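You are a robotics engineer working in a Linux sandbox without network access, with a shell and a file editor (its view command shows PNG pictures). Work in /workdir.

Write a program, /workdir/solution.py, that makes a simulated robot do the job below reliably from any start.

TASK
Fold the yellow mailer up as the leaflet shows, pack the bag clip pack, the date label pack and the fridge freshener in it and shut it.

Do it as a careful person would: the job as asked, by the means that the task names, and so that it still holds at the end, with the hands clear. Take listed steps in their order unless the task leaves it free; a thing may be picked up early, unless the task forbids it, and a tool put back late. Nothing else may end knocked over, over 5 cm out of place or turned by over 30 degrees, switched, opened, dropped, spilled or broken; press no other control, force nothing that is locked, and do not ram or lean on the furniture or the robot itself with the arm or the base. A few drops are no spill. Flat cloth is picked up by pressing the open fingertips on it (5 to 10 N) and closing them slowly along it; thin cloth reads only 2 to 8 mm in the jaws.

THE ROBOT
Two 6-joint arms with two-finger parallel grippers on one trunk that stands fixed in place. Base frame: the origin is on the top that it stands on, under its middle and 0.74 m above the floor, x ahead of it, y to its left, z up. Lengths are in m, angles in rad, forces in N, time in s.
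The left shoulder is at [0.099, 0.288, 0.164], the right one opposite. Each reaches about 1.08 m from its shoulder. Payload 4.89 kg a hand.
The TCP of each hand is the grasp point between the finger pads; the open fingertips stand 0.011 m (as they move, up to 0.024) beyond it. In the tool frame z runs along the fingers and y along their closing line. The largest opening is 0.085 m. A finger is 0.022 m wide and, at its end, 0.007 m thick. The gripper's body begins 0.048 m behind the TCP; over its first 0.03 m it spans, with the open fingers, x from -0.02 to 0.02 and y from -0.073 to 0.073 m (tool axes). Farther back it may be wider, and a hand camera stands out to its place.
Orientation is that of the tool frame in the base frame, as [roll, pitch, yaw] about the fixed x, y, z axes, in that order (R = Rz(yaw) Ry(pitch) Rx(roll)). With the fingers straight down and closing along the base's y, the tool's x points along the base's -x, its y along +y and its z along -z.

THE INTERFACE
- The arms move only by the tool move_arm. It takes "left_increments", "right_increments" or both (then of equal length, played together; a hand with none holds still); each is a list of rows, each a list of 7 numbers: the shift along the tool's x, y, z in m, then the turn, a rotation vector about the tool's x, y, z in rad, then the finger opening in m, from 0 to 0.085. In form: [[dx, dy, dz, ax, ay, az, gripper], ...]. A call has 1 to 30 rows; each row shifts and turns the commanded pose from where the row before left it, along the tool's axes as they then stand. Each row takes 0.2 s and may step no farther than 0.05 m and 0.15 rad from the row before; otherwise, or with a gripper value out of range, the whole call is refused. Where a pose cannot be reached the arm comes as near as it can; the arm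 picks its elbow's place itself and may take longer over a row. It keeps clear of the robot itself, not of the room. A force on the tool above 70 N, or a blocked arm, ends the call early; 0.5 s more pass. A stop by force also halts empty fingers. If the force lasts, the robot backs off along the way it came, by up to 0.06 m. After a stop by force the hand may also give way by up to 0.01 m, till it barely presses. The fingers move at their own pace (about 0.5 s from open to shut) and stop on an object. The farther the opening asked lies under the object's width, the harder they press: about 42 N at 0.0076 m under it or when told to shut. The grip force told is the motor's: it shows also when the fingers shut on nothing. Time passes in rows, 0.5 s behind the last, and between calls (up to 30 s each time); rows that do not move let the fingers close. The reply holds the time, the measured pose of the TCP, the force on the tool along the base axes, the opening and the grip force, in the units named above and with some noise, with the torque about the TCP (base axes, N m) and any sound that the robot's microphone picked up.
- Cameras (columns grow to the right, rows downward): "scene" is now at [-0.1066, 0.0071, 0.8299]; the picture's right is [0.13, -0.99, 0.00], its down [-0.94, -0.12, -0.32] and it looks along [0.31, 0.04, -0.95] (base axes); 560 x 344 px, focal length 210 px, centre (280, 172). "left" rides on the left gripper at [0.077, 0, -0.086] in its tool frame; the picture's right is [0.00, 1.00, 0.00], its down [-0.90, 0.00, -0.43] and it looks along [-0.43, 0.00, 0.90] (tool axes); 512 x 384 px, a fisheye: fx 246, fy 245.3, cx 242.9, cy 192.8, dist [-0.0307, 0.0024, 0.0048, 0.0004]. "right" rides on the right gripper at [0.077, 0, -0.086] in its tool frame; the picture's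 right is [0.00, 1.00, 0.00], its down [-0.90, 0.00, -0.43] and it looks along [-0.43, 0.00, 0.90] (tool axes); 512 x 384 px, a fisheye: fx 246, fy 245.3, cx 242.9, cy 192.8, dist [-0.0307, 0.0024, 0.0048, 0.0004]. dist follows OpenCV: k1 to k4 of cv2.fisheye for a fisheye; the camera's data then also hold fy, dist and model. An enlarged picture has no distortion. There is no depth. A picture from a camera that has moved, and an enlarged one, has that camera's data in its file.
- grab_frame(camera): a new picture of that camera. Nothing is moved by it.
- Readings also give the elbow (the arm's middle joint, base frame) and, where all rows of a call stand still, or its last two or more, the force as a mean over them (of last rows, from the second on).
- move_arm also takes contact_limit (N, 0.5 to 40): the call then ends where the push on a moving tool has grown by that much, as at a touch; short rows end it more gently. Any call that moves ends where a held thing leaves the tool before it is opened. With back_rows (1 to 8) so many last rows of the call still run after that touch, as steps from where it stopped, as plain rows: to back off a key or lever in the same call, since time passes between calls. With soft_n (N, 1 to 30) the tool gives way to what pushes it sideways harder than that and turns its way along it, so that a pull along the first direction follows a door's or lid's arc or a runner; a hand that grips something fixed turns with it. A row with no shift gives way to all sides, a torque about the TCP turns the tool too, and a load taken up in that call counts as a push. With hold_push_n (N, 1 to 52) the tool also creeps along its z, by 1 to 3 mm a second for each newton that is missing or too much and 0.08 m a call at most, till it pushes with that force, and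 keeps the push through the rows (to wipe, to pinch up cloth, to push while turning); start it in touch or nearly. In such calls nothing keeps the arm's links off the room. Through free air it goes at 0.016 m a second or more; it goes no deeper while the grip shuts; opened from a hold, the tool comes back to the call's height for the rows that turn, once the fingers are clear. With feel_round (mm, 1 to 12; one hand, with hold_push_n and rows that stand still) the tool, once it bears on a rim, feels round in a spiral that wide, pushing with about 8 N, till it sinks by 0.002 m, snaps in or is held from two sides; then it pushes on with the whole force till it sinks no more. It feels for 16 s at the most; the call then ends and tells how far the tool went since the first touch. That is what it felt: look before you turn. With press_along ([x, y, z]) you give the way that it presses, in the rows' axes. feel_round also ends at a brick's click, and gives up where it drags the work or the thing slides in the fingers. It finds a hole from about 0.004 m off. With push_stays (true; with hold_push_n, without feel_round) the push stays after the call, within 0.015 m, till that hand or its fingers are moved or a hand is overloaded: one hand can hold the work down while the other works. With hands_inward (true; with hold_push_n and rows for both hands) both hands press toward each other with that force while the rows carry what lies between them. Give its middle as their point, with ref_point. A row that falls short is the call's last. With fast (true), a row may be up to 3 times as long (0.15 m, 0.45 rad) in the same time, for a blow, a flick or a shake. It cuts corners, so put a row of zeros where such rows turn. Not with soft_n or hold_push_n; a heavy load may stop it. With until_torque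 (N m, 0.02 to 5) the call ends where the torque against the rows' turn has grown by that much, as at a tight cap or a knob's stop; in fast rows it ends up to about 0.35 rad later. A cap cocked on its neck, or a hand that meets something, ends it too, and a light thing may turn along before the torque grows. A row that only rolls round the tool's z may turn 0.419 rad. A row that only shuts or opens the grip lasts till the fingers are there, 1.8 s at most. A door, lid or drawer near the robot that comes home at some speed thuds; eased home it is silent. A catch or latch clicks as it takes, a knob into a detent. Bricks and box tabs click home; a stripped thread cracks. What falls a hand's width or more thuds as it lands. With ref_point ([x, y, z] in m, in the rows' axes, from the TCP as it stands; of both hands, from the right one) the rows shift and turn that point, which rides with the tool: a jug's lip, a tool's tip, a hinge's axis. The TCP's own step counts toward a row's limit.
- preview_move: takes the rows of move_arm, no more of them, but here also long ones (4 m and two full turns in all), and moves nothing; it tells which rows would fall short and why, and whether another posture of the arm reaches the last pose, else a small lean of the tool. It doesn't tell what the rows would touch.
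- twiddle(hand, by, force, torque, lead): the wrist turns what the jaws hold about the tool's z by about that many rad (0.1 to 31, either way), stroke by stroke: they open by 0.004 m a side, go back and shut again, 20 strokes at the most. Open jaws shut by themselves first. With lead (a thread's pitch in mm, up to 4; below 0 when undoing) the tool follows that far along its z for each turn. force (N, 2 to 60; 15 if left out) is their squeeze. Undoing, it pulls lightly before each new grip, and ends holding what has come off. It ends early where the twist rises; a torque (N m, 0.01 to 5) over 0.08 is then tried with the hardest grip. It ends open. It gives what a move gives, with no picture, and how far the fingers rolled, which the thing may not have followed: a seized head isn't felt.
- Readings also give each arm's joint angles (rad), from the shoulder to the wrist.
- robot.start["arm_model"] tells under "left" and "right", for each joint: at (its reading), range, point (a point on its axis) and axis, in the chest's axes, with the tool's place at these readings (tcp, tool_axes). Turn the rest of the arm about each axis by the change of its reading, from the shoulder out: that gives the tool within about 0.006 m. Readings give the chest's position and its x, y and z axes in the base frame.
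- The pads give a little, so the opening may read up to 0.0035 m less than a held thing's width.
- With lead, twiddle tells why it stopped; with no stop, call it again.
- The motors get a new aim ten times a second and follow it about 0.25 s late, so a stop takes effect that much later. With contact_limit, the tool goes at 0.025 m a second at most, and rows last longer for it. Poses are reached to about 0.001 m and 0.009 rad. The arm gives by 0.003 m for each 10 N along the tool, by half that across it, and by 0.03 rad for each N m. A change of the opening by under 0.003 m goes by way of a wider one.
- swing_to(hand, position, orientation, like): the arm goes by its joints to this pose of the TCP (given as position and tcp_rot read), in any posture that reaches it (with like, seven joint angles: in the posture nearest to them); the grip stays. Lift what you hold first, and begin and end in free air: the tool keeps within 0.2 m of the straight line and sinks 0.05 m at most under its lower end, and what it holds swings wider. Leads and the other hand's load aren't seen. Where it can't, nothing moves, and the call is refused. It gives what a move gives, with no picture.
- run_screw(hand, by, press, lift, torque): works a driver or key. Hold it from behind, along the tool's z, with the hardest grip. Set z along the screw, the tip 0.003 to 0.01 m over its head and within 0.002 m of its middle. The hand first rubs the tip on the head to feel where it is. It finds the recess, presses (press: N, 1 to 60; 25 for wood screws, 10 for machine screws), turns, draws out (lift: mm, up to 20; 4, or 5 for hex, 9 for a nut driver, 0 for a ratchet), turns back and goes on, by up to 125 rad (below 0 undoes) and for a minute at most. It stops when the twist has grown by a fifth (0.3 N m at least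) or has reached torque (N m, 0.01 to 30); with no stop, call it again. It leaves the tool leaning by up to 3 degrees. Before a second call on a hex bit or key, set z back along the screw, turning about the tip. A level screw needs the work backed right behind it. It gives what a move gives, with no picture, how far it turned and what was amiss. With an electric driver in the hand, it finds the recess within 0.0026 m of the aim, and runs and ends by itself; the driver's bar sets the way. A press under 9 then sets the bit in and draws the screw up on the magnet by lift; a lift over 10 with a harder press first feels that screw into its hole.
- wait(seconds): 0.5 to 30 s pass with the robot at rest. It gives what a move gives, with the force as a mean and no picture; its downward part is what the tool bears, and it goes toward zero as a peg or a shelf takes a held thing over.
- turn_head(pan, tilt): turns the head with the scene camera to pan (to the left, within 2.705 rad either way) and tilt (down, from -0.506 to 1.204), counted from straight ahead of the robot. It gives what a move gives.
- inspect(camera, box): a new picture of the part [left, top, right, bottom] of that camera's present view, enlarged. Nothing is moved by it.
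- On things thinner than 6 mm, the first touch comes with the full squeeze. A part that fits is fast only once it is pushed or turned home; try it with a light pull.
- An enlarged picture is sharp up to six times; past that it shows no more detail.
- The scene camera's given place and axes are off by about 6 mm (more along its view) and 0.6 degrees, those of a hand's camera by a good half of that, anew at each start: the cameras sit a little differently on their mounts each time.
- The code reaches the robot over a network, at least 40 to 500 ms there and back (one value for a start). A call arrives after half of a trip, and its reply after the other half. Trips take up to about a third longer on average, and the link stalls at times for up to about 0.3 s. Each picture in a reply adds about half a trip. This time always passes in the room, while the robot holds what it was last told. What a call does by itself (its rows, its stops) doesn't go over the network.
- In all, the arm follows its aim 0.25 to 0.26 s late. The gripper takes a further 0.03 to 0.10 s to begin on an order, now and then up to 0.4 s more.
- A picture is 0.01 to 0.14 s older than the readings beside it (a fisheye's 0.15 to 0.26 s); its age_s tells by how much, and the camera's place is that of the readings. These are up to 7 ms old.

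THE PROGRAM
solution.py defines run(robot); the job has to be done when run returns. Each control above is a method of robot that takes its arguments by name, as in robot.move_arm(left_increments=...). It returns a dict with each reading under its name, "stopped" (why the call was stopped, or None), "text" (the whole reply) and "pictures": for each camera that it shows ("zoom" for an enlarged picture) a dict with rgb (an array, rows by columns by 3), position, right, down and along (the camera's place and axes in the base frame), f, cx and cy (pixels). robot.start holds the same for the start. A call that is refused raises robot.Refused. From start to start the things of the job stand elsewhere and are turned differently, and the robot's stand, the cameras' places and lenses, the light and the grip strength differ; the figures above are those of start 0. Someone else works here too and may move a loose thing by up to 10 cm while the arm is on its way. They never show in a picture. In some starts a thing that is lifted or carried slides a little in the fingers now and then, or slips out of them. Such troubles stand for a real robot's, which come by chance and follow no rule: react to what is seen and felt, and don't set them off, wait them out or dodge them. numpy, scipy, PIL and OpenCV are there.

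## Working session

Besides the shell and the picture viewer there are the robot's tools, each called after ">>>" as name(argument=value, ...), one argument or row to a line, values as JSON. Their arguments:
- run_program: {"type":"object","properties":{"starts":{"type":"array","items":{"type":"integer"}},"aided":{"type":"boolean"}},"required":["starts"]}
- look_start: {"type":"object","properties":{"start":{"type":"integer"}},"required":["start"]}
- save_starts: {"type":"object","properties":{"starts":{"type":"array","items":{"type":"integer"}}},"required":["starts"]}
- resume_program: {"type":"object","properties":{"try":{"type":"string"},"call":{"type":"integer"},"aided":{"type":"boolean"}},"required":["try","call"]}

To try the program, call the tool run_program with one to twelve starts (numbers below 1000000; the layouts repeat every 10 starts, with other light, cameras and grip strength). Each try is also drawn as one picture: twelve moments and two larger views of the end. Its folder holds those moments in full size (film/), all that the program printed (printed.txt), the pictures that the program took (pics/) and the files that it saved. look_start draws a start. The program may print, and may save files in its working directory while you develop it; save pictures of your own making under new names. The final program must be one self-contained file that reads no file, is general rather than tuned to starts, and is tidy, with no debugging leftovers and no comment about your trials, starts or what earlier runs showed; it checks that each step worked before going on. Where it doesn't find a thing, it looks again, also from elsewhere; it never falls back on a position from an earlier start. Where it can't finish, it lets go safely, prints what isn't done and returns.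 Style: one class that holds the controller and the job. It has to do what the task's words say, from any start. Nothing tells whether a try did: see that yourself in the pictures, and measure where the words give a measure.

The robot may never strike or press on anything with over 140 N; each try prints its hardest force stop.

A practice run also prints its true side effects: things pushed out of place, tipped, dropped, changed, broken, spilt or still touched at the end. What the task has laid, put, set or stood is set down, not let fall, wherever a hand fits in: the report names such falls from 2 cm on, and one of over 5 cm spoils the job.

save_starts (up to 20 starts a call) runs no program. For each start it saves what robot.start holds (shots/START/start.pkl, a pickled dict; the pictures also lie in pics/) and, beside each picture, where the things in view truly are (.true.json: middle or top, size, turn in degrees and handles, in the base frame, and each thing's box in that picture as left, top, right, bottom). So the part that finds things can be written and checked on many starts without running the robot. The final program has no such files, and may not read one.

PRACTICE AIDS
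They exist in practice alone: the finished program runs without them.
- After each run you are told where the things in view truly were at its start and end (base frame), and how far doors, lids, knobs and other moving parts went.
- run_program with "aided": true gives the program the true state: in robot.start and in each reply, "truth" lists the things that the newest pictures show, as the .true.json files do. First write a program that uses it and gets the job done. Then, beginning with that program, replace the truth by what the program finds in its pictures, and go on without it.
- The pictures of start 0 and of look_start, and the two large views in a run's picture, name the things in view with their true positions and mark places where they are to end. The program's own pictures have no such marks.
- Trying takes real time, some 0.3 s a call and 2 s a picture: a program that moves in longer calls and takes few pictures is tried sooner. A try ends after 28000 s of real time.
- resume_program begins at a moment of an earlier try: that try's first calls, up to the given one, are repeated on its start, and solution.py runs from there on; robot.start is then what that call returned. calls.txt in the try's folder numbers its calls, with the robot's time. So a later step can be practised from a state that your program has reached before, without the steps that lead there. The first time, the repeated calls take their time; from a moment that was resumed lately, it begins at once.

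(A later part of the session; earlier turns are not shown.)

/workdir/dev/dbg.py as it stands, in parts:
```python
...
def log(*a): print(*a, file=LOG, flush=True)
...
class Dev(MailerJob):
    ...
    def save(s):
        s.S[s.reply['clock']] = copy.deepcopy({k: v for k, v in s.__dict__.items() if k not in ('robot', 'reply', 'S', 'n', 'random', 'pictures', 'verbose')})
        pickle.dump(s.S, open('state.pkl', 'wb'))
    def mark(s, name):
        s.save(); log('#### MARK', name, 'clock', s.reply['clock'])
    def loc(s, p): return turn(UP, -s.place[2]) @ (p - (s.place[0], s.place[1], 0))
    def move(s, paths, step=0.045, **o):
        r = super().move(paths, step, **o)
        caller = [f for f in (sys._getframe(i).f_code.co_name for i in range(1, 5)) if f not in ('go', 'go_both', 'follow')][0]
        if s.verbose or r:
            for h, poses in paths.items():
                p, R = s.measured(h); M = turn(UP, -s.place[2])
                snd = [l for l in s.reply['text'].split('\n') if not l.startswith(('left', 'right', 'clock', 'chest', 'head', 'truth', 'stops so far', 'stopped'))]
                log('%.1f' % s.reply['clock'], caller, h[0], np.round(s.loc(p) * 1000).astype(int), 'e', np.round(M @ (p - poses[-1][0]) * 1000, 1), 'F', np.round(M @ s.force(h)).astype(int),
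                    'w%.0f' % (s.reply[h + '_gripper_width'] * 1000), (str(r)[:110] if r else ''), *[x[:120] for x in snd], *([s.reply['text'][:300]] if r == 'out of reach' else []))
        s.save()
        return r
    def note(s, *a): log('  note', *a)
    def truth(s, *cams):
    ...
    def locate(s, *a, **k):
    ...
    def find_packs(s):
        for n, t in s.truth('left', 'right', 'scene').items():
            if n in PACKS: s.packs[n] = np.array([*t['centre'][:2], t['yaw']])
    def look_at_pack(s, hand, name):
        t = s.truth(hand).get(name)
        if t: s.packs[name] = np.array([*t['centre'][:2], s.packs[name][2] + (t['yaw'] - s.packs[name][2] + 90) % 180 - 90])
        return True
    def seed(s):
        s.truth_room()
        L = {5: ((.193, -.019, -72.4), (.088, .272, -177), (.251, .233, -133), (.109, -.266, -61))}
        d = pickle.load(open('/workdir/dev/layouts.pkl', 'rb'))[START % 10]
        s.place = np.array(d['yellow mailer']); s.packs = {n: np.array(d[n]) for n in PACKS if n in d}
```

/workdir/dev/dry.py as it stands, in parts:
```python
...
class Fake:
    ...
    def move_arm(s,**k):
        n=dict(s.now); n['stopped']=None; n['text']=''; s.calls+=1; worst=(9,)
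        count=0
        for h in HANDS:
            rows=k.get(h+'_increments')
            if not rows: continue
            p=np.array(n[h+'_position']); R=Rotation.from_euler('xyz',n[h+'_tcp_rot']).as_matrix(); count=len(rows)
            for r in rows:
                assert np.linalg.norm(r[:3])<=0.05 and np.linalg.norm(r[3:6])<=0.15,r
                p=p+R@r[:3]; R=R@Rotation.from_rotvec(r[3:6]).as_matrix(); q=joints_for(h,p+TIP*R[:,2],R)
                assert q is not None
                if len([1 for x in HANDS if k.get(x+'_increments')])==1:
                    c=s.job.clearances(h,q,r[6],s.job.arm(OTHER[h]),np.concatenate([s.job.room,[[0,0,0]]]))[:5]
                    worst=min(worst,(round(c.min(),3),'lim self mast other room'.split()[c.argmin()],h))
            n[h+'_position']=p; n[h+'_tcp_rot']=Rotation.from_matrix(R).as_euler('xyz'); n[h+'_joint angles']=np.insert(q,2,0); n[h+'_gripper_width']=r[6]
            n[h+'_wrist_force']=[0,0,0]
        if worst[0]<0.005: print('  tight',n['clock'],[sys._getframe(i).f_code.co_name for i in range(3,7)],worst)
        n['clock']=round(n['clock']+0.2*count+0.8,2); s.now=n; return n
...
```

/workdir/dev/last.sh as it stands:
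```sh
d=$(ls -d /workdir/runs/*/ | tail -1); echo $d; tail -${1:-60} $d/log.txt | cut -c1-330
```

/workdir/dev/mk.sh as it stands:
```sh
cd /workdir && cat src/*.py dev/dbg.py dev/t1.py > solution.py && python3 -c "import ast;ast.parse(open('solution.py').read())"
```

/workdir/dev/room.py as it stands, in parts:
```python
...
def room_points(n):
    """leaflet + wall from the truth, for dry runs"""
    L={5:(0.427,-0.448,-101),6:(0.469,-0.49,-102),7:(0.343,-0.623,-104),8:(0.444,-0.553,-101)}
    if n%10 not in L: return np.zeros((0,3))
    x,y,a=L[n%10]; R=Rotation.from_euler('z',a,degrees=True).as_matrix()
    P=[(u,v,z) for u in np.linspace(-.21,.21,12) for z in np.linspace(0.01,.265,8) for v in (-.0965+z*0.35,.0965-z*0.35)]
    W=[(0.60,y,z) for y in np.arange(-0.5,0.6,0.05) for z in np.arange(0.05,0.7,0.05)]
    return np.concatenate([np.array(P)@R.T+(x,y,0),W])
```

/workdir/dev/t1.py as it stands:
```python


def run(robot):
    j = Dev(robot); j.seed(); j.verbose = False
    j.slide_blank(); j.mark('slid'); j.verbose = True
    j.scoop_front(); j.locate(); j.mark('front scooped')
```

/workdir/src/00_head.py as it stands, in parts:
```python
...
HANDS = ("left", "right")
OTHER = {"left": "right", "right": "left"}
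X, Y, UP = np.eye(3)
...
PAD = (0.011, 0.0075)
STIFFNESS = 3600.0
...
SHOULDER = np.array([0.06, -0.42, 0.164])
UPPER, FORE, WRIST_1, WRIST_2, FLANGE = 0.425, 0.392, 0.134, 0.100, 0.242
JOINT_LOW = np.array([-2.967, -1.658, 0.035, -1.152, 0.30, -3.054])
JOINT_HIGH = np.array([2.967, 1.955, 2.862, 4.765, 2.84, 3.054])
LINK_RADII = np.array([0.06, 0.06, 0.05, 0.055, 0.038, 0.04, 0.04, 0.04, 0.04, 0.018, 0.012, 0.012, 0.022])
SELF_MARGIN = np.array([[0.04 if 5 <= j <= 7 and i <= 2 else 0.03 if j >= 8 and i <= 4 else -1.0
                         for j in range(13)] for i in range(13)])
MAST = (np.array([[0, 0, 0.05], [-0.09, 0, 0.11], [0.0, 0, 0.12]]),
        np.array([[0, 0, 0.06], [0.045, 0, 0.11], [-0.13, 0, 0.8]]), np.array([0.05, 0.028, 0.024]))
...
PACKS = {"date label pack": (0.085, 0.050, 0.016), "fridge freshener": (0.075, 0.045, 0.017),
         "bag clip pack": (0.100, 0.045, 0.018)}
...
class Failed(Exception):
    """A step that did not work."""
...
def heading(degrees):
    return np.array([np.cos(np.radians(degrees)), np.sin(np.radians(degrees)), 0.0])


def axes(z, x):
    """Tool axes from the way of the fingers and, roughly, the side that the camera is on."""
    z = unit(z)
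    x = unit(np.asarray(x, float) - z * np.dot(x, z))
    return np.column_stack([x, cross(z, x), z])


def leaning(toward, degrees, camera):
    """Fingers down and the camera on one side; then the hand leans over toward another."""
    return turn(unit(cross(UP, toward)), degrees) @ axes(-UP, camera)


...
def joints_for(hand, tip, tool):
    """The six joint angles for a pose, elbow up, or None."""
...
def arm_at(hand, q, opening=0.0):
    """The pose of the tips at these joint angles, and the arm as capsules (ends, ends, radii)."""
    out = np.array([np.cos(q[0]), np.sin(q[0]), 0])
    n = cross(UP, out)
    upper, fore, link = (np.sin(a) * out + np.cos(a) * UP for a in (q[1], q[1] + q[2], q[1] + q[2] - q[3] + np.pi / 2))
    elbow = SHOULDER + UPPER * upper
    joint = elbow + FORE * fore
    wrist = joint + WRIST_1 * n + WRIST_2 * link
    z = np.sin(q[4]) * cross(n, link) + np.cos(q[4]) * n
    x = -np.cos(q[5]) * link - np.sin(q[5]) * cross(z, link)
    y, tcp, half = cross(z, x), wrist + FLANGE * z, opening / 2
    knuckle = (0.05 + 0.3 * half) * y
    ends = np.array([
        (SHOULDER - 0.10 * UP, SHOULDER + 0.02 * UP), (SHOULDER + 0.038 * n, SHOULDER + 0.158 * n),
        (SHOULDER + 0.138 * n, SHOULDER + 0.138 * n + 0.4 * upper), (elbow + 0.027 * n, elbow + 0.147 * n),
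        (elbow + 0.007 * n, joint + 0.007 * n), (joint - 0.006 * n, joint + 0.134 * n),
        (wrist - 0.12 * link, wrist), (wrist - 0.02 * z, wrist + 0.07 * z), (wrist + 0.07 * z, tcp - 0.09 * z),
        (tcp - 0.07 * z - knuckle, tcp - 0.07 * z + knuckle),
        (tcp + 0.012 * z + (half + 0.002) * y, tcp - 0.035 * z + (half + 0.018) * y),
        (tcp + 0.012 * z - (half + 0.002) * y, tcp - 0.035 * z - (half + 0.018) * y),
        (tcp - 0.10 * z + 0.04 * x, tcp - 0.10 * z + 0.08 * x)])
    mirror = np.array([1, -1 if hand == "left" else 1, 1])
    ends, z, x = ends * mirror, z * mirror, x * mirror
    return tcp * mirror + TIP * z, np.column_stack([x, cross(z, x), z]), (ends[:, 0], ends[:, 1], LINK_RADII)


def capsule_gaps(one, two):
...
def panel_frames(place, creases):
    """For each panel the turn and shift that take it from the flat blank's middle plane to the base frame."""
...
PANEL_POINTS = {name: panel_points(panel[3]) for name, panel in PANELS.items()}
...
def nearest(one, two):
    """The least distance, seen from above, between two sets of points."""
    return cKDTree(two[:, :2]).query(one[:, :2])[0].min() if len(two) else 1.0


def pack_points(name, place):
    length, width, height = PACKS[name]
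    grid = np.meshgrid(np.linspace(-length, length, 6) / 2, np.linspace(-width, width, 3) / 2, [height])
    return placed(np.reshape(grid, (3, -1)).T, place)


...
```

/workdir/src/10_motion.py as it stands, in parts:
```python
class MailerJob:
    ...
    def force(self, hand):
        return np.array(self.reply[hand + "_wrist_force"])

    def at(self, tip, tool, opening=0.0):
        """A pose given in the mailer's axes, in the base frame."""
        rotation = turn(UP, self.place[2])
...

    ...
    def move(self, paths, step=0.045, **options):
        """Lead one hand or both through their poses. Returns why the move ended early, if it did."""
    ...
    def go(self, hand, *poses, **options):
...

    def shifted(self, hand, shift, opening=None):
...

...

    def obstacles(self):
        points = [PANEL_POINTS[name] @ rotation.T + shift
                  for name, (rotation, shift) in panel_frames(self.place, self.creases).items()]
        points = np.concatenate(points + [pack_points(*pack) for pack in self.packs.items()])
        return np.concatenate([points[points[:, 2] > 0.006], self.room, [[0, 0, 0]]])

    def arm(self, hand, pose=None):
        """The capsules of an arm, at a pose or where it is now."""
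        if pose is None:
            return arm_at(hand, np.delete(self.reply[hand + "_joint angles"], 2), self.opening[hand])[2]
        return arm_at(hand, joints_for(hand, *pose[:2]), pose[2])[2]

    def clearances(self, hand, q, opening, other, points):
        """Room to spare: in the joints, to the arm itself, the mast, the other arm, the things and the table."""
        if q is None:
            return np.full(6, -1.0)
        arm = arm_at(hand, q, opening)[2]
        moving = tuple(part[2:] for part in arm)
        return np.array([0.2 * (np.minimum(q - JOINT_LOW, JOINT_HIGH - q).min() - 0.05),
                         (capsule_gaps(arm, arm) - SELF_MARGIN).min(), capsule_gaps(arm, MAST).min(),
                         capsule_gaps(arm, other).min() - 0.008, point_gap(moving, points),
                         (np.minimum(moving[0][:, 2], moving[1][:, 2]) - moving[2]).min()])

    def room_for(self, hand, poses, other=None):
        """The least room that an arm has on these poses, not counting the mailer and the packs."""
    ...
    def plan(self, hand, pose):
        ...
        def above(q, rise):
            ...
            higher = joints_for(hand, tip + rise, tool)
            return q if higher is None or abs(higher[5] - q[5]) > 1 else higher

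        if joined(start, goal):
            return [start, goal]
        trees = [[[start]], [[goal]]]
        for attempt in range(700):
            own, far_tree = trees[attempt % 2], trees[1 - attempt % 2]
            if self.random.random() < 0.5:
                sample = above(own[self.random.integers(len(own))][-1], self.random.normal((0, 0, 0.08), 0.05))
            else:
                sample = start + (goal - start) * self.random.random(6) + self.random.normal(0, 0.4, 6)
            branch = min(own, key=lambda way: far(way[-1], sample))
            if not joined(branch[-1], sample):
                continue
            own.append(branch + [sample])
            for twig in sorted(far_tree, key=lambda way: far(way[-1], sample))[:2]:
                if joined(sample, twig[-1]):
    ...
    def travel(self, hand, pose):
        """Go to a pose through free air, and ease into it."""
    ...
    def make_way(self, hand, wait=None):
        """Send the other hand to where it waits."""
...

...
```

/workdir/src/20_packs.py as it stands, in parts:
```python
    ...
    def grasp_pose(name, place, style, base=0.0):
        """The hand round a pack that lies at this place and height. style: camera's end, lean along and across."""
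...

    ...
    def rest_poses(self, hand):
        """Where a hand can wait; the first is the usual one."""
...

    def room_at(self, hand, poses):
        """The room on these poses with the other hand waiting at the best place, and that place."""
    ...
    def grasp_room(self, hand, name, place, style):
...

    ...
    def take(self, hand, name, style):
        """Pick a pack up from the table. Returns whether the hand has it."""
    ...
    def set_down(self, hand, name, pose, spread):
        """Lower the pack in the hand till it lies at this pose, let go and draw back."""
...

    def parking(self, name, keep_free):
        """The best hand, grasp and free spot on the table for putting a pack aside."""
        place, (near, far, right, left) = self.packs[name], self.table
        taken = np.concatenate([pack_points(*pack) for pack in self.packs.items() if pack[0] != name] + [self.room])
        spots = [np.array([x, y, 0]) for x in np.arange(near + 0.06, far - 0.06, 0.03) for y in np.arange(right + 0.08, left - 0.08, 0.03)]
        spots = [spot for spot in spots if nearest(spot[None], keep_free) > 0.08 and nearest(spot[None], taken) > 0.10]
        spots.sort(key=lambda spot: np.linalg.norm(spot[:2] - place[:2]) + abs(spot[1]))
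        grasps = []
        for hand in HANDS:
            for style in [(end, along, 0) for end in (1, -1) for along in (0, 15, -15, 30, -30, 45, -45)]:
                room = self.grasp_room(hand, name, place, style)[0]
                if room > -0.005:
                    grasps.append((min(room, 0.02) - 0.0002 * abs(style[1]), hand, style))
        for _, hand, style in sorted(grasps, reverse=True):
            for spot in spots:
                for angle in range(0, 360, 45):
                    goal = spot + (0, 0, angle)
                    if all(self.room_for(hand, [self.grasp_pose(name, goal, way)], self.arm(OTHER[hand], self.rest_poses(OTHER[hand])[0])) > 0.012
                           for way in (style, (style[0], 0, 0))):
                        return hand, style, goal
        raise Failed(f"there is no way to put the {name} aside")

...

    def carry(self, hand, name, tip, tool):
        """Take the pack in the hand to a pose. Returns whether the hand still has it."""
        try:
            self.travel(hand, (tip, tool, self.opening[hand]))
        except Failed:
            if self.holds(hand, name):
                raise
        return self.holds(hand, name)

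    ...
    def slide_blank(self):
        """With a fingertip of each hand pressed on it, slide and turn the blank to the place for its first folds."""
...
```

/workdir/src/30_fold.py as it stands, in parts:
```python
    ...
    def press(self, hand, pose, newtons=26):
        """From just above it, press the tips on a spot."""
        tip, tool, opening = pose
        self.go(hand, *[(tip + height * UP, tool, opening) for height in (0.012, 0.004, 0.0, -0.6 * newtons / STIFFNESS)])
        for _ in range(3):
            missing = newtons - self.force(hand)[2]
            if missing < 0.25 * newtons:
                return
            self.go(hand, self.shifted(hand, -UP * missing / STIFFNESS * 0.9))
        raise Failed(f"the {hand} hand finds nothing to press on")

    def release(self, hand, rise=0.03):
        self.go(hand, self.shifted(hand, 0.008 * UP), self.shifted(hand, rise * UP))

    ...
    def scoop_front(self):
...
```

View /workdir/pics/a.png

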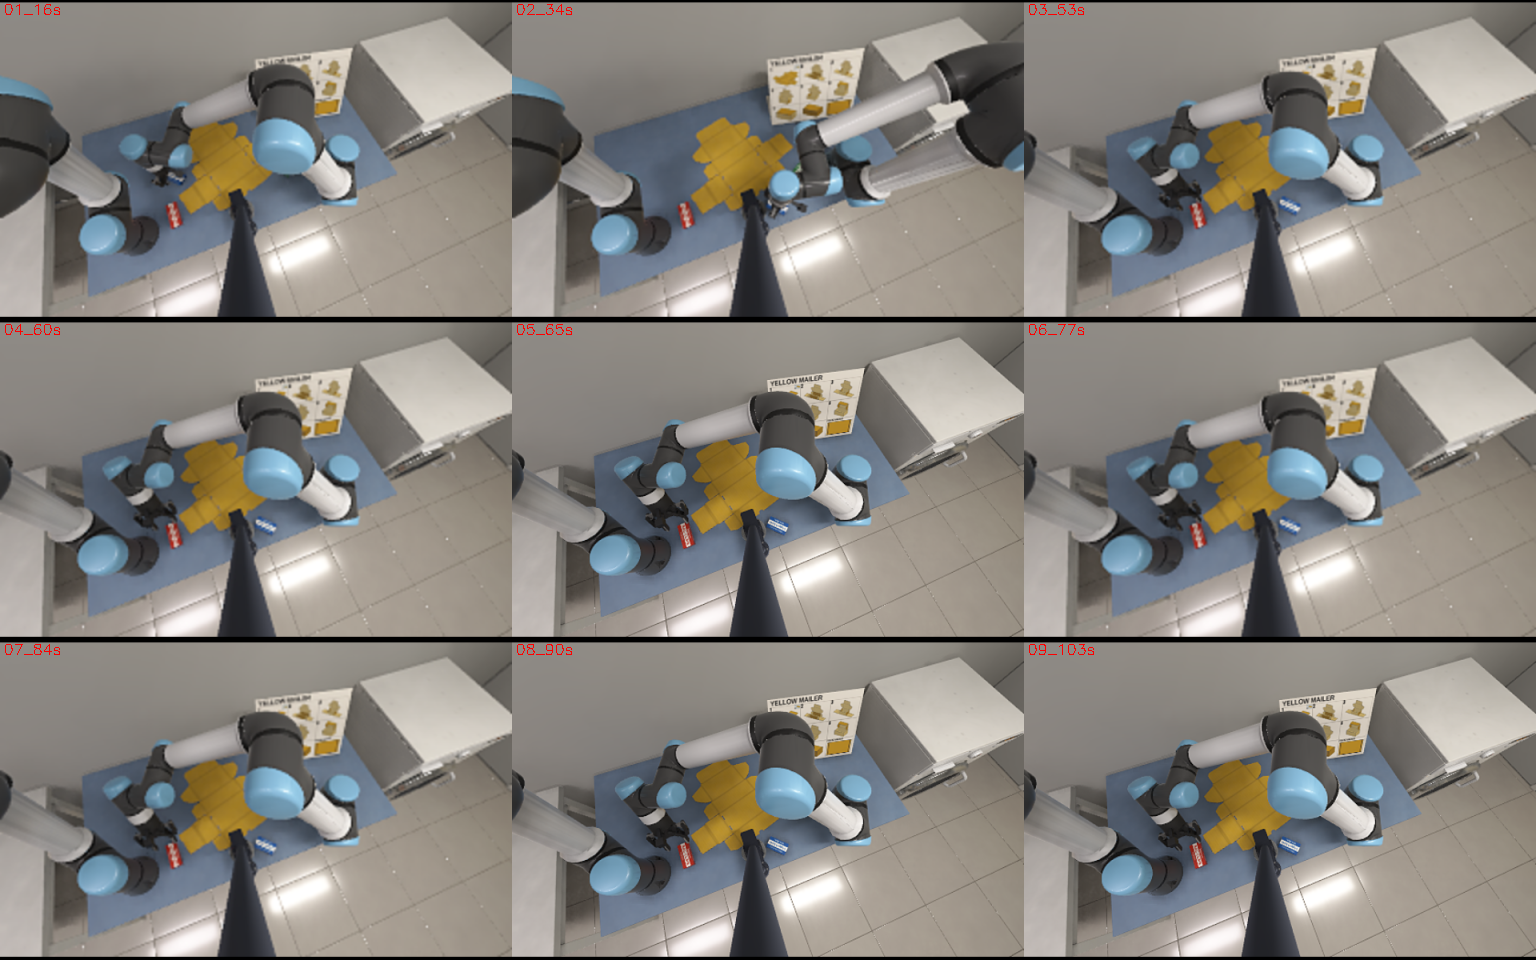

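```bash
cd /workdir && python3 - <<'E'
import re
def sub(f,a,b,n=1):
    s=open('/workdir/'+f).read(); assert a in s,(f,a); open('/workdir/'+f,'w').write(s.replace(a,b) if n==0 else s.replace(a,b,n))
open('/workdir/dev/ed.py','w').write('''def sub(f,a,b,n=1):
    s=open('/workdir/'+f).read(); assert a in s,(f,a); open('/workdir/'+f,'w').write(s.replace(a,b) if n==0 else s.replace(a,b,n))
def between(f,a,b,new):
    s=open('/workdir/'+f).read(); i=s.index(a); j=s.index(b,i+1) if b else len(s); open('/workdir/'+f,'w').write(s[:i]+new+s[j:])
''')
sub('src/00_head.py','(SHOULDER - 0.10 * UP, SHOULDER + 0.02 * UP)','(SHOULDER - 0.164 * UP, SHOULDER + 0.02 * UP)')
sub('src/00_head.py','LINK_RADII = np.array([0.06,','LINK_RADII = np.array([0.065,')
sub('src/00_head.py','MAST = (','''OTHER_MARGIN = np.array([[0.03 if min(i, j) <= 2 else 0.008 for j in range(13)] for i in range(13)])
MAST = (''')
sub('src/10_motion.py','capsule_gaps(arm, other).min() - 0.008','(capsule_gaps(arm, other) - OTHER_MARGIN).min()')
sub('src/10_motion.py','''        return np.array([0.2 * (np.minimum(q - JOINT_LOW, JOINT_HIGH - q).min() - 0.05),
''','''        reach = UPPER * np.sin(q[1]) + FORE * np.sin(q[1] + q[2]) + WRIST_2 * np.cos(q[1] + q[2] - q[3])
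        return np.array([min(0.2 * (np.minimum(q - JOINT_LOW, JOINT_HIGH - q).min() - 0.05), reach - 0.09),
''')
sub('src/00_head.py','-1.658, 0.035,','-1.658, 0.25,')
sub('src/20_packs.py','''self.room_for(hand, [self.grasp_pose(name, goal, way)], self.arm(OTHER[hand], self.rest_poses(OTHER[hand])[0])) > 0.012
                           for way in (style, (style[0], 0, 0))):''','''self.room_for(hand, [self.grasp_pose(name, goal, way, height)], waiting) > 0.012
                           for way in (style, (style[0], 0, 0)) for height in (0, 0.05)):''')
sub('src/20_packs.py','''            for spot in spots:
                for angle''','''            waiting = self.arm(OTHER[hand], self.grasp_room(hand, name, place, style)[1])
            for spot in spots:
                for angle''')
sub('src/10_motion.py','''            if self.random.random() < 0.5:
                sample = above(''','''            kind = self.random.random()
            if kind < 0.3:
                spot = self.random.uniform((0.2, -0.5, 0.15), (0.45, 0.5, 0.5))
                sample = joints_for(hand, spot, axes(-UP, -X))
                if sample is None:
                    continue
                sample[5] = start[5] + (goal[5] - start[5]) * self.random.random()
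            elif kind < 0.7:
                sample = above(''')
sub('dev/dbg.py',"[s.reply['text'][:300]] if r == 'out of reach'","[s.reply['text'].split('out of reach')[1][:220]] if r == 'out of reach'")
sub('dev/dbg.py',"caller = [f for f in (sys._getframe(i).f_code.co_name for i in range(1, 5)) if f not in ('go', 'go_both', 'follow')][0]","caller = [f for f in (sys._getframe(i).f_code.co_name for i in range(1, 6)) if f not in ('go', 'go_both', 'follow')][0]")
sub('dev/dbg.py',"    def note(s","""    def parking(s, name, free):
        r = super().parking(name, free); log('PARK', name, r, s.grasp_room(r[0], name, s.packs[name], r[1])[0]); return r
    def note(s""")
sub('dev/room.py','W=[(0.60,y,z)','W=[({7:0.60}.get(n%10,0.63),y,z)')
E
sh dev/mk.sh; for n in 5 6 7 8 1 2 4 9; do echo START $n; python3 dev/dry.py $n 2>&1 | tail -3; grep PARK /tmp/log.txt; done
```

```text
START 5
  File "<string>", line 784, in move
  File "<string>", line 784, in <genexpr>
ValueError: call stack is not deep enough
PARK date label pack ('right', (1, 0, 0), array([ -0.01,  -0.1 , 225.  ])) 0.024983294023037603
PARK bag clip pack ('right', (1, -45, 0), array([ -0.04,   0.2 , 180.  ])) 0.007387688319434621
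START 6
  File "<string>", line 784, in move
  File "<string>", line 784, in <genexpr>
ValueError: call stack is not deep enough
PARK date label pack ('right', (1, 0, 0), array([ 0.23, -0.65,  0.  ])) 0.0231716525486496
PARK fridge freshener ('left', (1, 0, 0), array([ 0.53,  0.37, 45.  ])) 0.021226145236137094
START 7
  File "<string>", line 784, in move
  File "<string>", line 784, in <genexpr>
ValueError: call stack is not deep enough
PARK date label pack ('right', (-1, 0, 0), array([-0.08,  0.2 ,  0.  ])) 0.0656439632001396
PARK bag clip pack ('right', (1, 0, 0), array([ 0.1 , -0.73,  0.  ])) 0.06815050383124086
START 8
  File "<string>", line 459, in travel
  File "<string>", line 455, in plan
Failed: there is no free way for the right hand
PARK date label pack ('right', (1, -30, 0), array([ 0.17, -0.68, 45.  ])) -0.002925979166456011
START 1
  File "<string>", line 784, in move
  File "<string>", line 784, in <genexpr>
ValueError: call stack is not deep enough
PARK date label pack ('right', (1, 0, 0), array([ -0.17,  -0.02, 180.  ])) 0.0362462034747083
PARK fridge freshener ('right', (-1, 0, 0), array([-0.32,  0.01,  0.  ])) 0.020731997940908603
PARK bag clip pack ('left', (1, 0, 0), array([ 0.04, -0.23,  0.  ])) 0.018471126967695026
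START 2
  File "<string>", line 784, in move
  File "<string>", line 784, in <genexpr>
ValueError: call stack is not deep enough
PARK date label pack ('left', (1, 0, 0), array([-0.06, -0.22,  0.  ])) 0.03300709426495546
PARK fridge freshener ('right', (1, 15, 0), array([ -0.27,  -0.01, 135.  ])) 0.029717346573936668
PARK bag clip pack ('right', (1, 0, 0), array([-0.18, -0.13,  0.  ])) 0.03224170228020672
START 4
  File "<string>", line 784, in move
  File "<string>", line 784, in <genexpr>
ValueError: call stack is not deep enough
PARK date label pack ('left', (-1, 0, 0), array([  0.06,  -0.25, 225.  ])) 0.021440182269609184
PARK bag clip pack ('right', (1, 30, 0), array([ -0.12,  -0.1 , 225.  ])) 0.02192339629887342
START 9
  File "<string>", line 459, in travel
  File "<string>", line 455, in plan
Failed: there is no free way for the right hand
PARK date label pack ('left', (1, -15, 0), array([ -0.2 ,   0.04, 180.  ])) 0.006788622177094403
PARK fridge freshener ('right', (1, -30, 0), array([-0.32, -0.05,  0.  ])) -0.004135395830720381
```

```bash
cd /workdir && python3 - <<'E'
import sys; sys.path.insert(0,'dev'); from ed import *
sub('dev/dbg.py',"caller = [f for f in (sys._getframe(i).f_code.co_name for i in range(1, 6)) if f not in ('go', 'go_both', 'follow')][0]","import traceback; caller = [f.name for f in traceback.extract_stack()[::-1] if f.name not in ('move', 'go', 'go_both', 'follow')][0]")
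sub('dev/dry.py',"[sys._getframe(i).f_code.co_name for i in range(3,7)]","[f.name for f in __import__('traceback').extract_stack()[::-1] if f.name not in ('move','go','go_both','follow','move_arm')][:2]")
E
sh dev/mk.sh; for n in 5 7; do echo START $n; python3 dev/dry.py $n 2>&1 | tail -5; done
```

```text
START 5
clock 99.8 calls 40 cpu 12.4 [  0.19   0.18 -90.  ] {'frid': array([  0.109,  -0.266, -61.   ]), 'date': array([ -0.01,  -0.1 , 225.  ]), 'bag ': array([ -0.04,   0.2 , 180.  ])}
START 7
  tight 89.0 ['travel', 'approach'] (np.float64(-0.005), 'other', 'left')
clock 143.4 calls 50 cpu 15.8 [  0.19   0.18 -90.  ] {'frid': array([  -0.013,   -0.657, -106.   ]), 'date': array([-0.08,  0.2 ,  0.  ]), 'bag ': array([ 0.1 , -0.73,  0.  ])}
```

>>> run_program(
  starts=[5],
  aided=true,
)

```text
start 5: the program crashed; ended at 138 s after 77 calls; force stops 0; side effects: none; picture: runs/022_start5/film.png
truly, at the start (base frame, m): yellow mailer middle [0.193, -0.019, 0.002], turned -72.0 degrees; bag clip pack middle [0.088, 0.272, 0.009], turned -177.0 degrees; yellow mailer inside top [0.197, -0.018, 0.003], turned -72.0 degrees; date label pack middle [0.251, 0.233, 0.008], turned -133.0 degrees; fridge freshener middle [0.109, -0.266, 0.009], turned -61.0 degrees; yellow mailer right lid wing middle [0.405, -0.077, 0.002], turned to 0.0 degrees (shut 90.0, open 0.0); yellow mailer tuck flap middle [0.453, 0.063, 0.002], turned to -0.0 degrees (shut 90.0, open 0.0); yellow mailer lid middle [0.369, 0.037, 0.002], turned to -0.0 degrees (shut 90.0, open 0.0); yellow mailer right back ear middle [0.318, -0.111, 0.002], turned to 0.0 degrees (shut 90.0, open 0.0); yellow mailer back wall middle [0.282, 0.009, 0.002], turned to -0.0 degrees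 (shut 90.0, open 0.0); yellow mailer left lid wing middle [0.333, 0.15, 0.002], turned to 0.0 degrees (shut 90.0, open 0.0); yellow mailer right wall top middle [0.248, -0.19, 0.002], turned to 0.0 degrees (shut 90.0, open 0.0); yellow mailer right outer wall middle [0.236, -0.152, 0.002], turned to -0.0 degrees (shut 90.0, open 0.0); yellow mailer right inner wall middle [0.26, -0.228, 0.002], turned to 0.0 degrees (shut 90.0, open 0.0); mailer leaflet middle [0.427, -0.448, 0.133], turned -101.0 degrees; yellow mailer left back ear middle [0.243, 0.128, 0.002], turned to 0.0 degrees (shut 90.0, open 0.0)
truly, at the end (base frame, m): yellow mailer middle [0.193, -0.019, 0.002], turned -72.0 degrees; bag clip pack middle [0.088, 0.272, 0.009], turned -177.0 degrees; yellow mailer inside top [0.197, -0.018, 0.003], turned -72.0 degrees; date label pack middle [-0.011, -0.1, 0.008], turned -135.0 degrees; fridge freshener middle [0.109, -0.266, 0.009], turned -61.0 degrees; yellow mailer left inner wall middle [0.127, 0.19, 0.002], turned to 0.0 degrees (shut 90.0, open 0.0); yellow mailer left wall top middle [0.139, 0.152, 0.002], turned to 0.0 degrees (shut 90.0, open 0.0); yellow mailer left outer wall middle [0.151, 0.114, 0.002], turned to -0.0 degrees (shut 90.0, open 0.0); yellow mailer left back ear middle [0.243, 0.128, 0.002], turned to 0.0 degrees (shut 90.0, open 0.0); yellow mailer left front ear middle [0.068, 0.073, 0.002], turned to -0.0 degrees (shut 90.0, open 0.0); yellow mailer left lid wing middle [0.333, 0.15, 0.002], turned to 0.0 degrees (shut 90.0, open 0.0); yellow mailer back wall middle [0.282, 0.009, 0.002], turned to -0.0 degrees (shut 90.0, open 0.0); yellow mailer lid middle [0.369, 0.037, 0.002], turned to -0.0 degrees (shut 90.0, open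 0.0); yellow mailer front wall middle [0.105, -0.047, 0.002], turned to -0.0 degrees (shut 90.0, open 0.0); yellow mailer tuck flap middle [0.453, 0.063, 0.002], turned to -0.0 degrees (shut 90.0, open 0.0); yellow mailer right lid wing middle [0.405, -0.077, 0.002], turned to 0.0 degrees (shut 90.0, open 0.0)
truly, parts that move: yellow mailer right lid wing turns from 90 (shut) to 0 (open) degrees: 0 at the start, 0 to 0 on the way, 0 at the end; yellow mailer tuck flap turns from 90 (shut) to 0 (open) degrees: -0 at the start, -0 to -0 on the way, -0 at the end; yellow mailer lid turns from 90 (shut) to 0 (open) degrees: -0 at the start, -0 to -0 on the way, -0 at the end; yellow mailer right back ear turns from 90 (shut) to 0 (open) degrees: 0 at the start, 0 to 0 on the way, 0 at the end; yellow mailer back wall turns from 90 (shut) to 0 (open) degrees: -0 at the start, -0 to -0 on the way, -0 at the end; yellow mailer left lid wing turns from 90 (shut) to 0 (open) degrees: 0 at the start, 0 to 0 on the way, 0 at the end; yellow mailer right wall top turns from 90 (shut) to 0 (open) degrees: 0 at the start, 0 to 0 on the way, 0 at the end; yellow mailer right outer wall turns from 90 (shut) to 0 (open) degrees: -0 at the start, -0 to -0 on the way, -0 at the end
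Traceback (most recent call last):
  File "solution.py", line 839, in run
    j.slide_blank(); j.mark('slid'); j.verbose = True
    ~~~~~~~~~~~~~^^
  File "solution.py", line 666, in slide_blank
    self.put_aside(np.concatenate([placed(FLAT_POINTS, place) for place in
    ~~~~~~~~~~~~~~^^^^^^^^^^^^^^^^^^^^^^^^^^^^^^^^^^^^^^^^^^^^^^^^^^^^^^^^
  File "solution.py", line 603, in put_aside
    raise Failed("the packs could not be put out of the blank's way")
<run_path>.Failed: the packs could not be put out of the blank's way
```

```bash
cd /workdir; sh dev/last.sh 40
```

```text
/workdir/runs/022_start5/
PARK bag clip pack ('right', (1, -45, 0), array([ -0.04,   0.2 , 180.  ])) 0.007387688319434621
49.3 take r [-307    0   21] e [ 2.8 11.8 12.1] F [0 0 1] w68 out of reach , approached as far as the arm can: row 1 (row 1: the arm would meet the robot's body; short by 0.019 m and 0.0 rad)
right joints allow a turn about the tool's z of: [2.094, 0.0]
chest position: [0.0, -0.0001, 0.1641]
ch
PARK bag clip pack ('right', (1, -45, 0), array([ -0.04,   0.2 , 180.  ])) 0.007387688319434621
61.6 take r [-306    0   21] e [ 3.2 11.2 11.9] F [ 0 -1  0] w68 out of reach , approached as far as the arm can: row 1 (row 1: the arm would meet the robot's body; short by 0.015 m and 0.0 rad)
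right joints allow a turn about the tool's z of: [2.094, 0.0]
chest position: [0.0, -0.0001, 0.1641]
ch
PARK bag clip pack ('right', (1, -45, 0), array([ -0.04,   0.2 , 180.  ])) 0.007387688319434621
73.8 take r [-306    0   22] e [ 3.3 11.6 12.5] F [0 0 0] w68 out of reach , approached as far as the arm can: row 1 (row 1: the arm would meet the robot's body; short by 0.018 m and 0.0 rad)
right joints allow a turn about the tool's z of: [2.094, -3.84]
chest position: [0.0, -0.0001, 0.1641]

PARK bag clip pack ('right', (1, -45, 0), array([ -0.04,   0.2 , 180.  ])) 0.007387688319434621
86.4 take r [-306   -1   20] e [ 3.5 10.5 10.6] F [ 1 -1  0] w68 out of reach , approached as far as the arm can: row 1 (row 1: the arm would meet the robot's body; short by 0.015 m and 0.0 rad)
right joints allow a turn about the tool's z of: [2.094, 0.0]
chest position: [0.0, -0.0001, 0.1641]
ch
PARK bag clip pack ('right', (1, -45, 0), array([ -0.04,   0.2 , 180.  ])) 0.007387688319434621
98.6 take r [-307    2   24] e [ 2.5 13.8 14.8] F [0 0 1] w68 out of reach , approached as far as the arm can: row 1 (row 1: the arm would meet the robot's body; short by 0.019 m and 0.0 rad)
right joints allow a turn about the tool's z of: [2.094, 0.0]
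chest position: [0.0, -0.0001, 0.1641]
ch
PARK bag clip pack ('right', (1, -45, 0), array([ -0.04,   0.2 , 180.  ])) 0.007387688319434621
111.1 take r [-306   -1   21] e [ 4.  10.7 11.4] F [0 0 0] w68 out of reach , approached as far as the arm can: row 1 (row 1: the arm would meet the robot's body; short by 0.016 m and 0.0 rad)
right joints allow a turn about the tool's z of: [2.094, 0.0]
chest position: [0.0, -0.0001, 0.1641]
ch
PARK bag clip pack ('right', (1, -45, 0), array([ -0.04,   0.2 , 180.  ])) 0.007387688319434621
122.8 take r [-307    2   22] e [ 2.5 13.4 12.4] F [-1 -1  0] w68 out of reach , approached as far as the arm can: row 1 (row 1: the arm would meet the robot's body; short by 0.018 m and 0.0 rad)
right joints allow a turn about the tool's z of: [2.094, 0.0]
chest position: [0.0, -0.0001, 0.1641]
ch
PARK bag clip pack ('right', (1, -45, 0), array([ -0.04,   0.2 , 180.  ])) 0.007387688319434621
135.1 take r [-306   -3   21] e [ 4.   8.9 11.9] F [ 0 -1 -1] w68 out of reach , approached as far as the arm can: row 1 (row 1: the arm would meet the robot's body; short by 0.015 m and 0.0 rad)
right joints allow a turn about the tool's z of: [2.094, 0.0]
chest position: [0.0, -0.0001, 0.1641]
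ch
```

```bash
cd /workdir && python3 - <<'E'
import sys; sys.path.insert(0,'dev'); from ed import *
between('src/20_packs.py','    def parking(self','    def carry(self','''    def grasps(self, name, place, leans=(0,), least=0.008):
        """Each (hand, style) that can take a pack at this place, the roomiest and most upright first."""
        if nearest(pack_points(name, place), BASES) < 0.145:
            return []
        found = []
        for hand in HANDS:
            for style in [(end, along, 0) for end in (1, -1) for along in leans]:
                room = self.grasp_room(hand, name, place, style)[0]
                if room > least:
                    found.append((min(room, 0.025) - 0.0003 * abs(style[1]) + 0.005 * (place[1] > 0) * (hand == "left"), hand, style))
        return [grasp[1:] for grasp in sorted(found, reverse=True)]

    def free_spots(self, name):
        """Spots on the table that are clear of the other packs and the fixed things, the nearest first."""
        near, far, right, left = self.table
        taken = np.concatenate([pack_points(*pack) for pack in self.packs.items() if pack[0] != name] + [self.room])
        spots = [np.array([x, y, 0]) for x in np.arange(near + 0.06, far - 0.06, 0.025) for y in np.arange(right + 0.08, left - 0.08, 0.025)]
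        spots = [spot for spot in spots if nearest(spot[None], taken) > 0.10 and np.hypot(*spot[:2]) > 0.115
                 and nearest(spot[None], BASES) > 0.19]
        return sorted(spots, key=lambda spot: np.linalg.norm(spot[:2] - self.packs[name][:2]))

    def parking(self, name, keep_free):
        """A hand, a grasp and a place for putting a pack aside, or None."""
        spots = [spot for spot in self.free_spots(name) if nearest(spot[None], keep_free) > 0.08]
        spots.sort(key=lambda spot: abs(spot[1]) + 0.5 * abs(spot[0] - 0.1) + 0.3 * np.linalg.norm(spot[:2] - self.packs[name][:2]))
        for hand, style in self.grasps(name, self.packs[name], (0, 15, -15, 30, -30)):
            waiting = self.arm(OTHER[hand], self.grasp_room(hand, name, self.packs[name], style)[1])
            for spot in spots:
                for goal in [spot + (0, 0, angle) for angle in range(0, 360, 45)]:
                    if all(self.room_for(hand, [self.grasp_pose(name, goal, way, height)], waiting) > 0.015
                           for way in (style, (style[0], 0, 0)) for height in (0, 0.05)):
                        return hand, style, goal
        return None

    def drag_pack(self, name, keep_free):
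        """With a fingertip on it, slide a pack that no hand gets round to a spot where one does."""
        place, height = self.packs[name], PACKS[name][2]
        points = pack_points(name, place)
        lying = np.concatenate([pack_points(*pack) for pack in self.packs.items() if pack[0] != name]
                               + [self.obstacles(lowest=0.0, packs=False)])

        def cost(spot):
            way = np.concatenate([points + (spot - place) * (share, share, 0) for share in np.linspace(0.15, 1, 10)])
            blocked = nearest(way, lying) < 0.009 or nearest(way, BASES) < min(0.1, nearest(points, BASES)) or nearest(way, MAST[0][:1]) < 0.06
            return np.linalg.norm((spot - place)[:2]) + blocked + 0.15 * (nearest(way[-len(points):], keep_free) < 0.03)

        for spot in sorted(self.free_spots(name)[:120], key=cost):
            goal = np.array([spot[0], spot[1], place[2]])
            if np.linalg.norm((goal - place)[:2]) < 0.03 or not self.grasps(name, goal, least=0.015):
                continue
            for lean in (0, 20, 40):
                options = []
                for hand in HANDS:
                    for toward in range(0, 360, 45):
                        for camera in (toward + 90, toward - 90, toward + 180):
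                            tool = leaning(heading(toward), lean, heading(camera))
                            top = height + sum(half * abs(tool[2, i]) for i, half in enumerate(PAD))
                            poses = [(np.array([at[0], at[1], top + rise]), tool, 0.0) for at, rise in ((place, 0.04), (place, 0), (goal, 0), (goal, 0.04))]
                            options.append((*self.room_at(hand, poses), hand, poses))
                room, wait, hand, poses = max(options, key=lambda option: option[0])
                if room > 0.012:
                    self.make_way(hand, wait)
                    self.travel(hand, poses[0])
                    if self.look_at_pack(hand, name) and np.linalg.norm((self.packs[name] - place)[:2]) < 0.02:
                        self.press(hand, (poses[1][0] + (self.packs[name] - place) * (1, 1, 0), *poses[1][1:]), 9)
                        self.move({hand: [self.shifted(hand, (goal - self.packs[name]) * (1, 1, 0))] * 2}, step=0.012)
                        self.release(hand, 0.05)
                        self.packs[name] = goal
                        if self.look_at_pack(hand, name):
                            return
                    self.find_packs()
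                    return
        raise Failed(f"no hand can get at the {name}")

    def put_aside(self, keep_free):
        """Move the packs that lie where the blank has to go."""
        for _ in range(10):
            in_the_way = [name for name, place in self.packs.items() if nearest(pack_points(name, place), keep_free) < 0.015]
            if not in_the_way:
                return
            plans = [(name, self.parking(name, keep_free)) for name in in_the_way]
            name, plan = min(plans, key=lambda each: each[1] is None)
            if plan is None:
                self.drag_pack(name, keep_free)
                continue
            hand, style, goal = plan
            if self.take(hand, name, style):
                pose = self.grasp_pose(name, goal, style)
                if self.carry(hand, name, pose[0] + 0.045 * UP, pose[1]) and self.set_down(hand, name, pose, 0.022):
                    self.packs[name] = goal
                    continue
            self.find_packs()
        raise Failed("the packs could not be put out of the blank's way")

''')
sub('src/00_head.py','UPPER, FORE,','BASES = np.array([SHOULDER, SHOULDER * (1, -1, 1)])\nUPPER, FORE,')
between('src/10_motion.py','    def obstacles(self','    def arm(self','''    def obstacles(self, lowest=0.006, packs=True):
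        """Points on the mailer where it is higher than lowest, on the packs and on the fixed things."""
        points = np.concatenate([PANEL_POINTS[name] @ rotation.T + shift
                                 for name, (rotation, shift) in panel_frames(self.place, self.creases).items()])
        lying = [pack_points(*pack) for pack in self.packs.items() if packs]
        return np.concatenate([points[points[:, 2] > lowest], self.room, *lying, [[0, 0, 0]]])

''')
sub('dev/dbg.py',"log('PARK', name, r, s.grasp_room(r[0], name, s.packs[name], r[1])[0])","log('PARK', name, r)")
sub('dev/dbg.py',"    def note(s","""    def drag_pack(s, name, free):
        a = s.packs[name].copy(); super().drag_pack(name, free); log('PARK drag', name, a, s.packs.get(name))
    def note(s""")
E
sh dev/mk.sh; for n in 5 8 9; do echo START $n; python3 dev/dry.py $n 2>&1 | tail -3; grep PARK /tmp/log.txt; done
```

```text
START 5
clock 85.4 calls 33 cpu 8.3 [  0.19   0.18 -90.  ] {'frid': array([  0.109,  -0.266, -61.   ]), 'bag ': array([  -0.04 ,    0.235, -177.   ]), 'date': array([ -0.015,  -0.115, 225.   ])}
PARK date label pack ('right', (1, 0, 0), array([ -0.015,  -0.115, 225.   ]))
PARK bag clip pack None
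PARK bag clip pack None
PARK drag bag clip pack [   0.088    0.272 -177.   ] [  -0.04     0.235 -177.   ]
START 8
clock 128.4 calls 48 cpu 16.3 [  0.19   0.18 -90.  ] {'frid': array([  0.196,  -0.426, 176.   ]), 'bag ': array([-0.04 ,  0.135,  0.   ]), 'date': array([ 0.21 , -0.665,  0.   ])}
PARK date label pack None
PARK bag clip pack ('left', (-1, 15, 0), array([-0.04 ,  0.135,  0.   ]))
PARK date label pack None
PARK drag date label pack [   0.154    0.31  -151.   ] [   0.185    0.26  -151.   ]
PARK date label pack ('right', (1, 0, 0), array([ 0.21 , -0.665,  0.   ]))
START 9
  File "<string>", line 461, in travel
  File "<string>", line 457, in plan
Failed: there is no free way for the right hand
PARK date label pack None
PARK fridge freshener None
PARK drag date label pack [  0.217  -0.343 121.   ] [  0.255  -0.34  121.   ]
PARK date label pack ('left', (1, 15, 0), array([ -0.195,   0.035, 135.   ]))
PARK fridge freshener None
```

>>> run_program(
  starts=[5],
  aided=true,
)

```text
start 5: the program crashed; ended at 48 s after 18 calls; force stops 0; side effects: kit clips is still touched; picture: runs/023_start5/film.png
truly, at the start (base frame, m): yellow mailer middle [0.193, -0.019, 0.002], turned -72.0 degrees; bag clip pack middle [0.088, 0.272, 0.009], turned -177.0 degrees; yellow mailer inside top [0.197, -0.018, 0.003], turned -72.0 degrees; date label pack middle [0.251, 0.233, 0.008], turned -133.0 degrees; fridge freshener middle [0.109, -0.266, 0.009], turned -61.0 degrees; yellow mailer right lid wing middle [0.405, -0.077, 0.002], turned to 0.0 degrees (shut 90.0, open 0.0); yellow mailer tuck flap middle [0.453, 0.063, 0.002], turned to -0.0 degrees (shut 90.0, open 0.0); yellow mailer lid middle [0.369, 0.037, 0.002], turned to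 -0.0 degrees (shut 90.0, open 0.0); yellow mailer right back ear middle [0.318, -0.111, 0.002], turned to 0.0 degrees (shut 90.0, open 0.0); yellow mailer back wall middle [0.282, 0.009, 0.002], turned to -0.0 degrees (shut 90.0, open 0.0); yellow mailer left lid wing middle [0.333, 0.15, 0.002], turned to 0.0 degrees (shut 90.0, open 0.0); yellow mailer right wall top middle [0.248, -0.19, 0.002], turned to 0.0 degrees (shut 90.0, open 0.0); yellow mailer right outer wall middle [0.236, -0.152, 0.002], turned to -0.0 degrees (shut 90.0, open 0.0); yellow mailer right inner wall middle [0.26, -0.228, 0.002], turned to 0.0 degrees (shut 90.0, open 0.0); mailer leaflet middle [0.427, -0.448, 0.133], turned -101.0 degrees; yellow mailer left back ear middle [0.243, 0.128, 0.002], turned to 0.0 degrees (shut 90.0, open 0.0)
truly, at the end (base frame, m): yellow mailer middle [0.193, -0.019, 0.002], turned -72.0 degrees; bag clip pack middle [0.088, 0.272, 0.009], turned -177.0 degrees; yellow mailer inside top [0.197, -0.018, 0.003], turned -72.0 degrees; date label pack middle [-0.015, -0.115, 0.008], turned -135.0 degrees; yellow mailer left inner wall middle [0.127, 0.19, 0.002], turned to 0.0 degrees (shut 90.0, open 0.0); yellow mailer left wall top middle [0.139, 0.152, 0.002], turned to 0.0 degrees (shut 90.0, open 0.0); yellow mailer left outer wall middle [0.151, 0.114, 0.002], turned to -0.0 degrees (shut 90.0, open 0.0); yellow mailer left front ear middle [0.068, 0.073, 0.002], turned to -0.0 degrees (shut 90.0, open 0.0); yellow mailer left back ear middle [0.243, 0.128, 0.002], turned to 0.0 degrees (shut 90.0, open 0.0); yellow mailer left lid wing middle [0.333, 0.15, 0.002], turned to 0.0 degrees (shut 90.0, open 0.0); yellow mailer front wall middle [0.105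, -0.047, 0.002], turned to -0.0 degrees (shut 90.0, open 0.0); yellow mailer back wall middle [0.282, 0.009, 0.002], turned to -0.0 degrees (shut 90.0, open 0.0); yellow mailer lid middle [0.369, 0.037, 0.002], turned to -0.0 degrees (shut 90.0, open 0.0); yellow mailer tuck flap middle [0.453, 0.063, 0.002], turned to -0.0 degrees (shut 90.0, open 0.0); yellow mailer right front ear middle [0.144, -0.166, 0.002], turned to -0.0 degrees (shut 90.0, open 0.0)
truly, parts that move: yellow mailer right lid wing turns from 90 (shut) to 0 (open) degrees: 0 at the start, 0 to 0 on the way, 0 at the end; yellow mailer tuck flap turns from 90 (shut) to 0 (open) degrees: -0 at the start, -0 to -0 on the way, -0 at the end; yellow mailer lid turns from 90 (shut) to 0 (open) degrees: -0 at the start, -0 to -0 on the way, -0 at the end; yellow mailer right back ear turns from 90 (shut) to 0 (open) degrees: 0 at the start, 0 to 0 on the way, 0 at the end; yellow mailer back wall turns from 90 (shut) to 0 (open) degrees: -0 at the start, -0 to -0 on the way, -0 at the end; yellow mailer left lid wing turns from 90 (shut) to 0 (open) degrees: 0 at the start, 0 to 0 on the way, 0 at the end; yellow mailer right wall top turns from 90 (shut) to 0 (open) degrees: 0 at the start, 0 to 0 on the way, 0 at the end; yellow mailer right outer wall turns from 90 (shut) to 0 (open) degrees: -0 at the start, -0 to -0 on the way, -0 at the end
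Traceback (most recent call last):
  File "solution.py", line 898, in run
    j.slide_blank(); j.mark('slid'); j.verbose = True
    ~~~~~~~~~~~~~^^
  File "solution.py", line 723, in slide_blank
    self.put_aside(np.concatenate([placed(FLAT_POINTS, place) for place in
    ~~~~~~~~~~~~~~^^^^^^^^^^^^^^^^^^^^^^^^^^^^^^^^^^^^^^^^^^^^^^^^^^^^^^^^
  File "solution.py", line 651, in put_aside
    self.drag_pack(name, keep_free)
    ~~~~~~~~~~~~~~^^^^^^^^^^^^^^^^^
  File "solution.py", line 853, in drag_pack
    a = s.packs[name].copy(); super().drag_pack(name, free); log('PARK drag', name, a, s.packs.get(name))
                              ~~~~~~~~~~~~~~~~~^^^^^^^^^^^^
  File "solution.py", line 632, in drag_pack
    self.press(hand, (poses[1][0] + (self.packs[name] - place) * (1, 1, 0), *poses[1][1:]), 9)
    ~~~~~~~~~~^^^^^^^^^^^^^^^^^^^^^^^^^^^^^^^^^^^^^^^^^^^^^^^^^^^^^^^^^^^^^^^^^^^^^^^^^^^^^^^^
  File "solution.py", line 753, in press
    raise Failed(f"the {hand} hand finds nothing to press on")
<run_path>.Failed: the right hand finds nothing to press on
```

```bash
cd /workdir; sh dev/last.sh 34
```

```text
/workdir/runs/023_start5/
PARK date label pack ('right', (1, 0, 0), array([ -0.015,  -0.115, 225.   ]))
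PARK bag clip pack None
29.8 set_down r [  27 -227    2] e [-0.3  0.   9.8] F [ 0 -1  2] w49 stopped in row 5 (right hand): the force on the tool changed by as much as was asked; the commanded pose now l
PARK bag clip pack None
```

```bash
cd /workdir && python3 - <<'E'
import sys; sys.path.insert(0,'dev'); from ed import *
between('src/30_fold.py','        for _ in range(3):\n            missing','    def release','''        for _ in range(4):
            missing = newtons - self.force(hand)[2]
            if missing < 0.2 * newtons:
                return
            self.go(hand, self.shifted(hand, -UP * min(0.006, 1.2 * missing / STIFFNESS)))
        if self.force(hand)[2] < 0.5 * newtons:
            raise Failed(f"the {hand} hand finds nothing to press on")

''')
sub('dev/dbg.py',"(str(r)[:110] if r else '')","(str(r)[15:300 if s.n < 1 else 60] if r else '')")
sub('dev/dbg.py',"        s.save()\n        return r","        s.n += bool(r); s.save()\n        return r")
open('dev/dbg.py','a').write('''

def run(robot):
    j = Dev(robot)
    try: main(j)
    except Exception as e:
        import traceback; log('FAIL', repr(e), [(f.name, f.lineno) for f in traceback.extract_tb(e.__traceback__)][1:]); print('FAIL', repr(e))
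''')
open('dev/t1.py','w').write('''

def main(j):
    j.seed()
    j.slide_blank(); j.mark('slid')
    j.scoop_front(); j.locate(); j.mark('front scooped')
''')
E
sh dev/mk.sh
```

```text
(no output)
```

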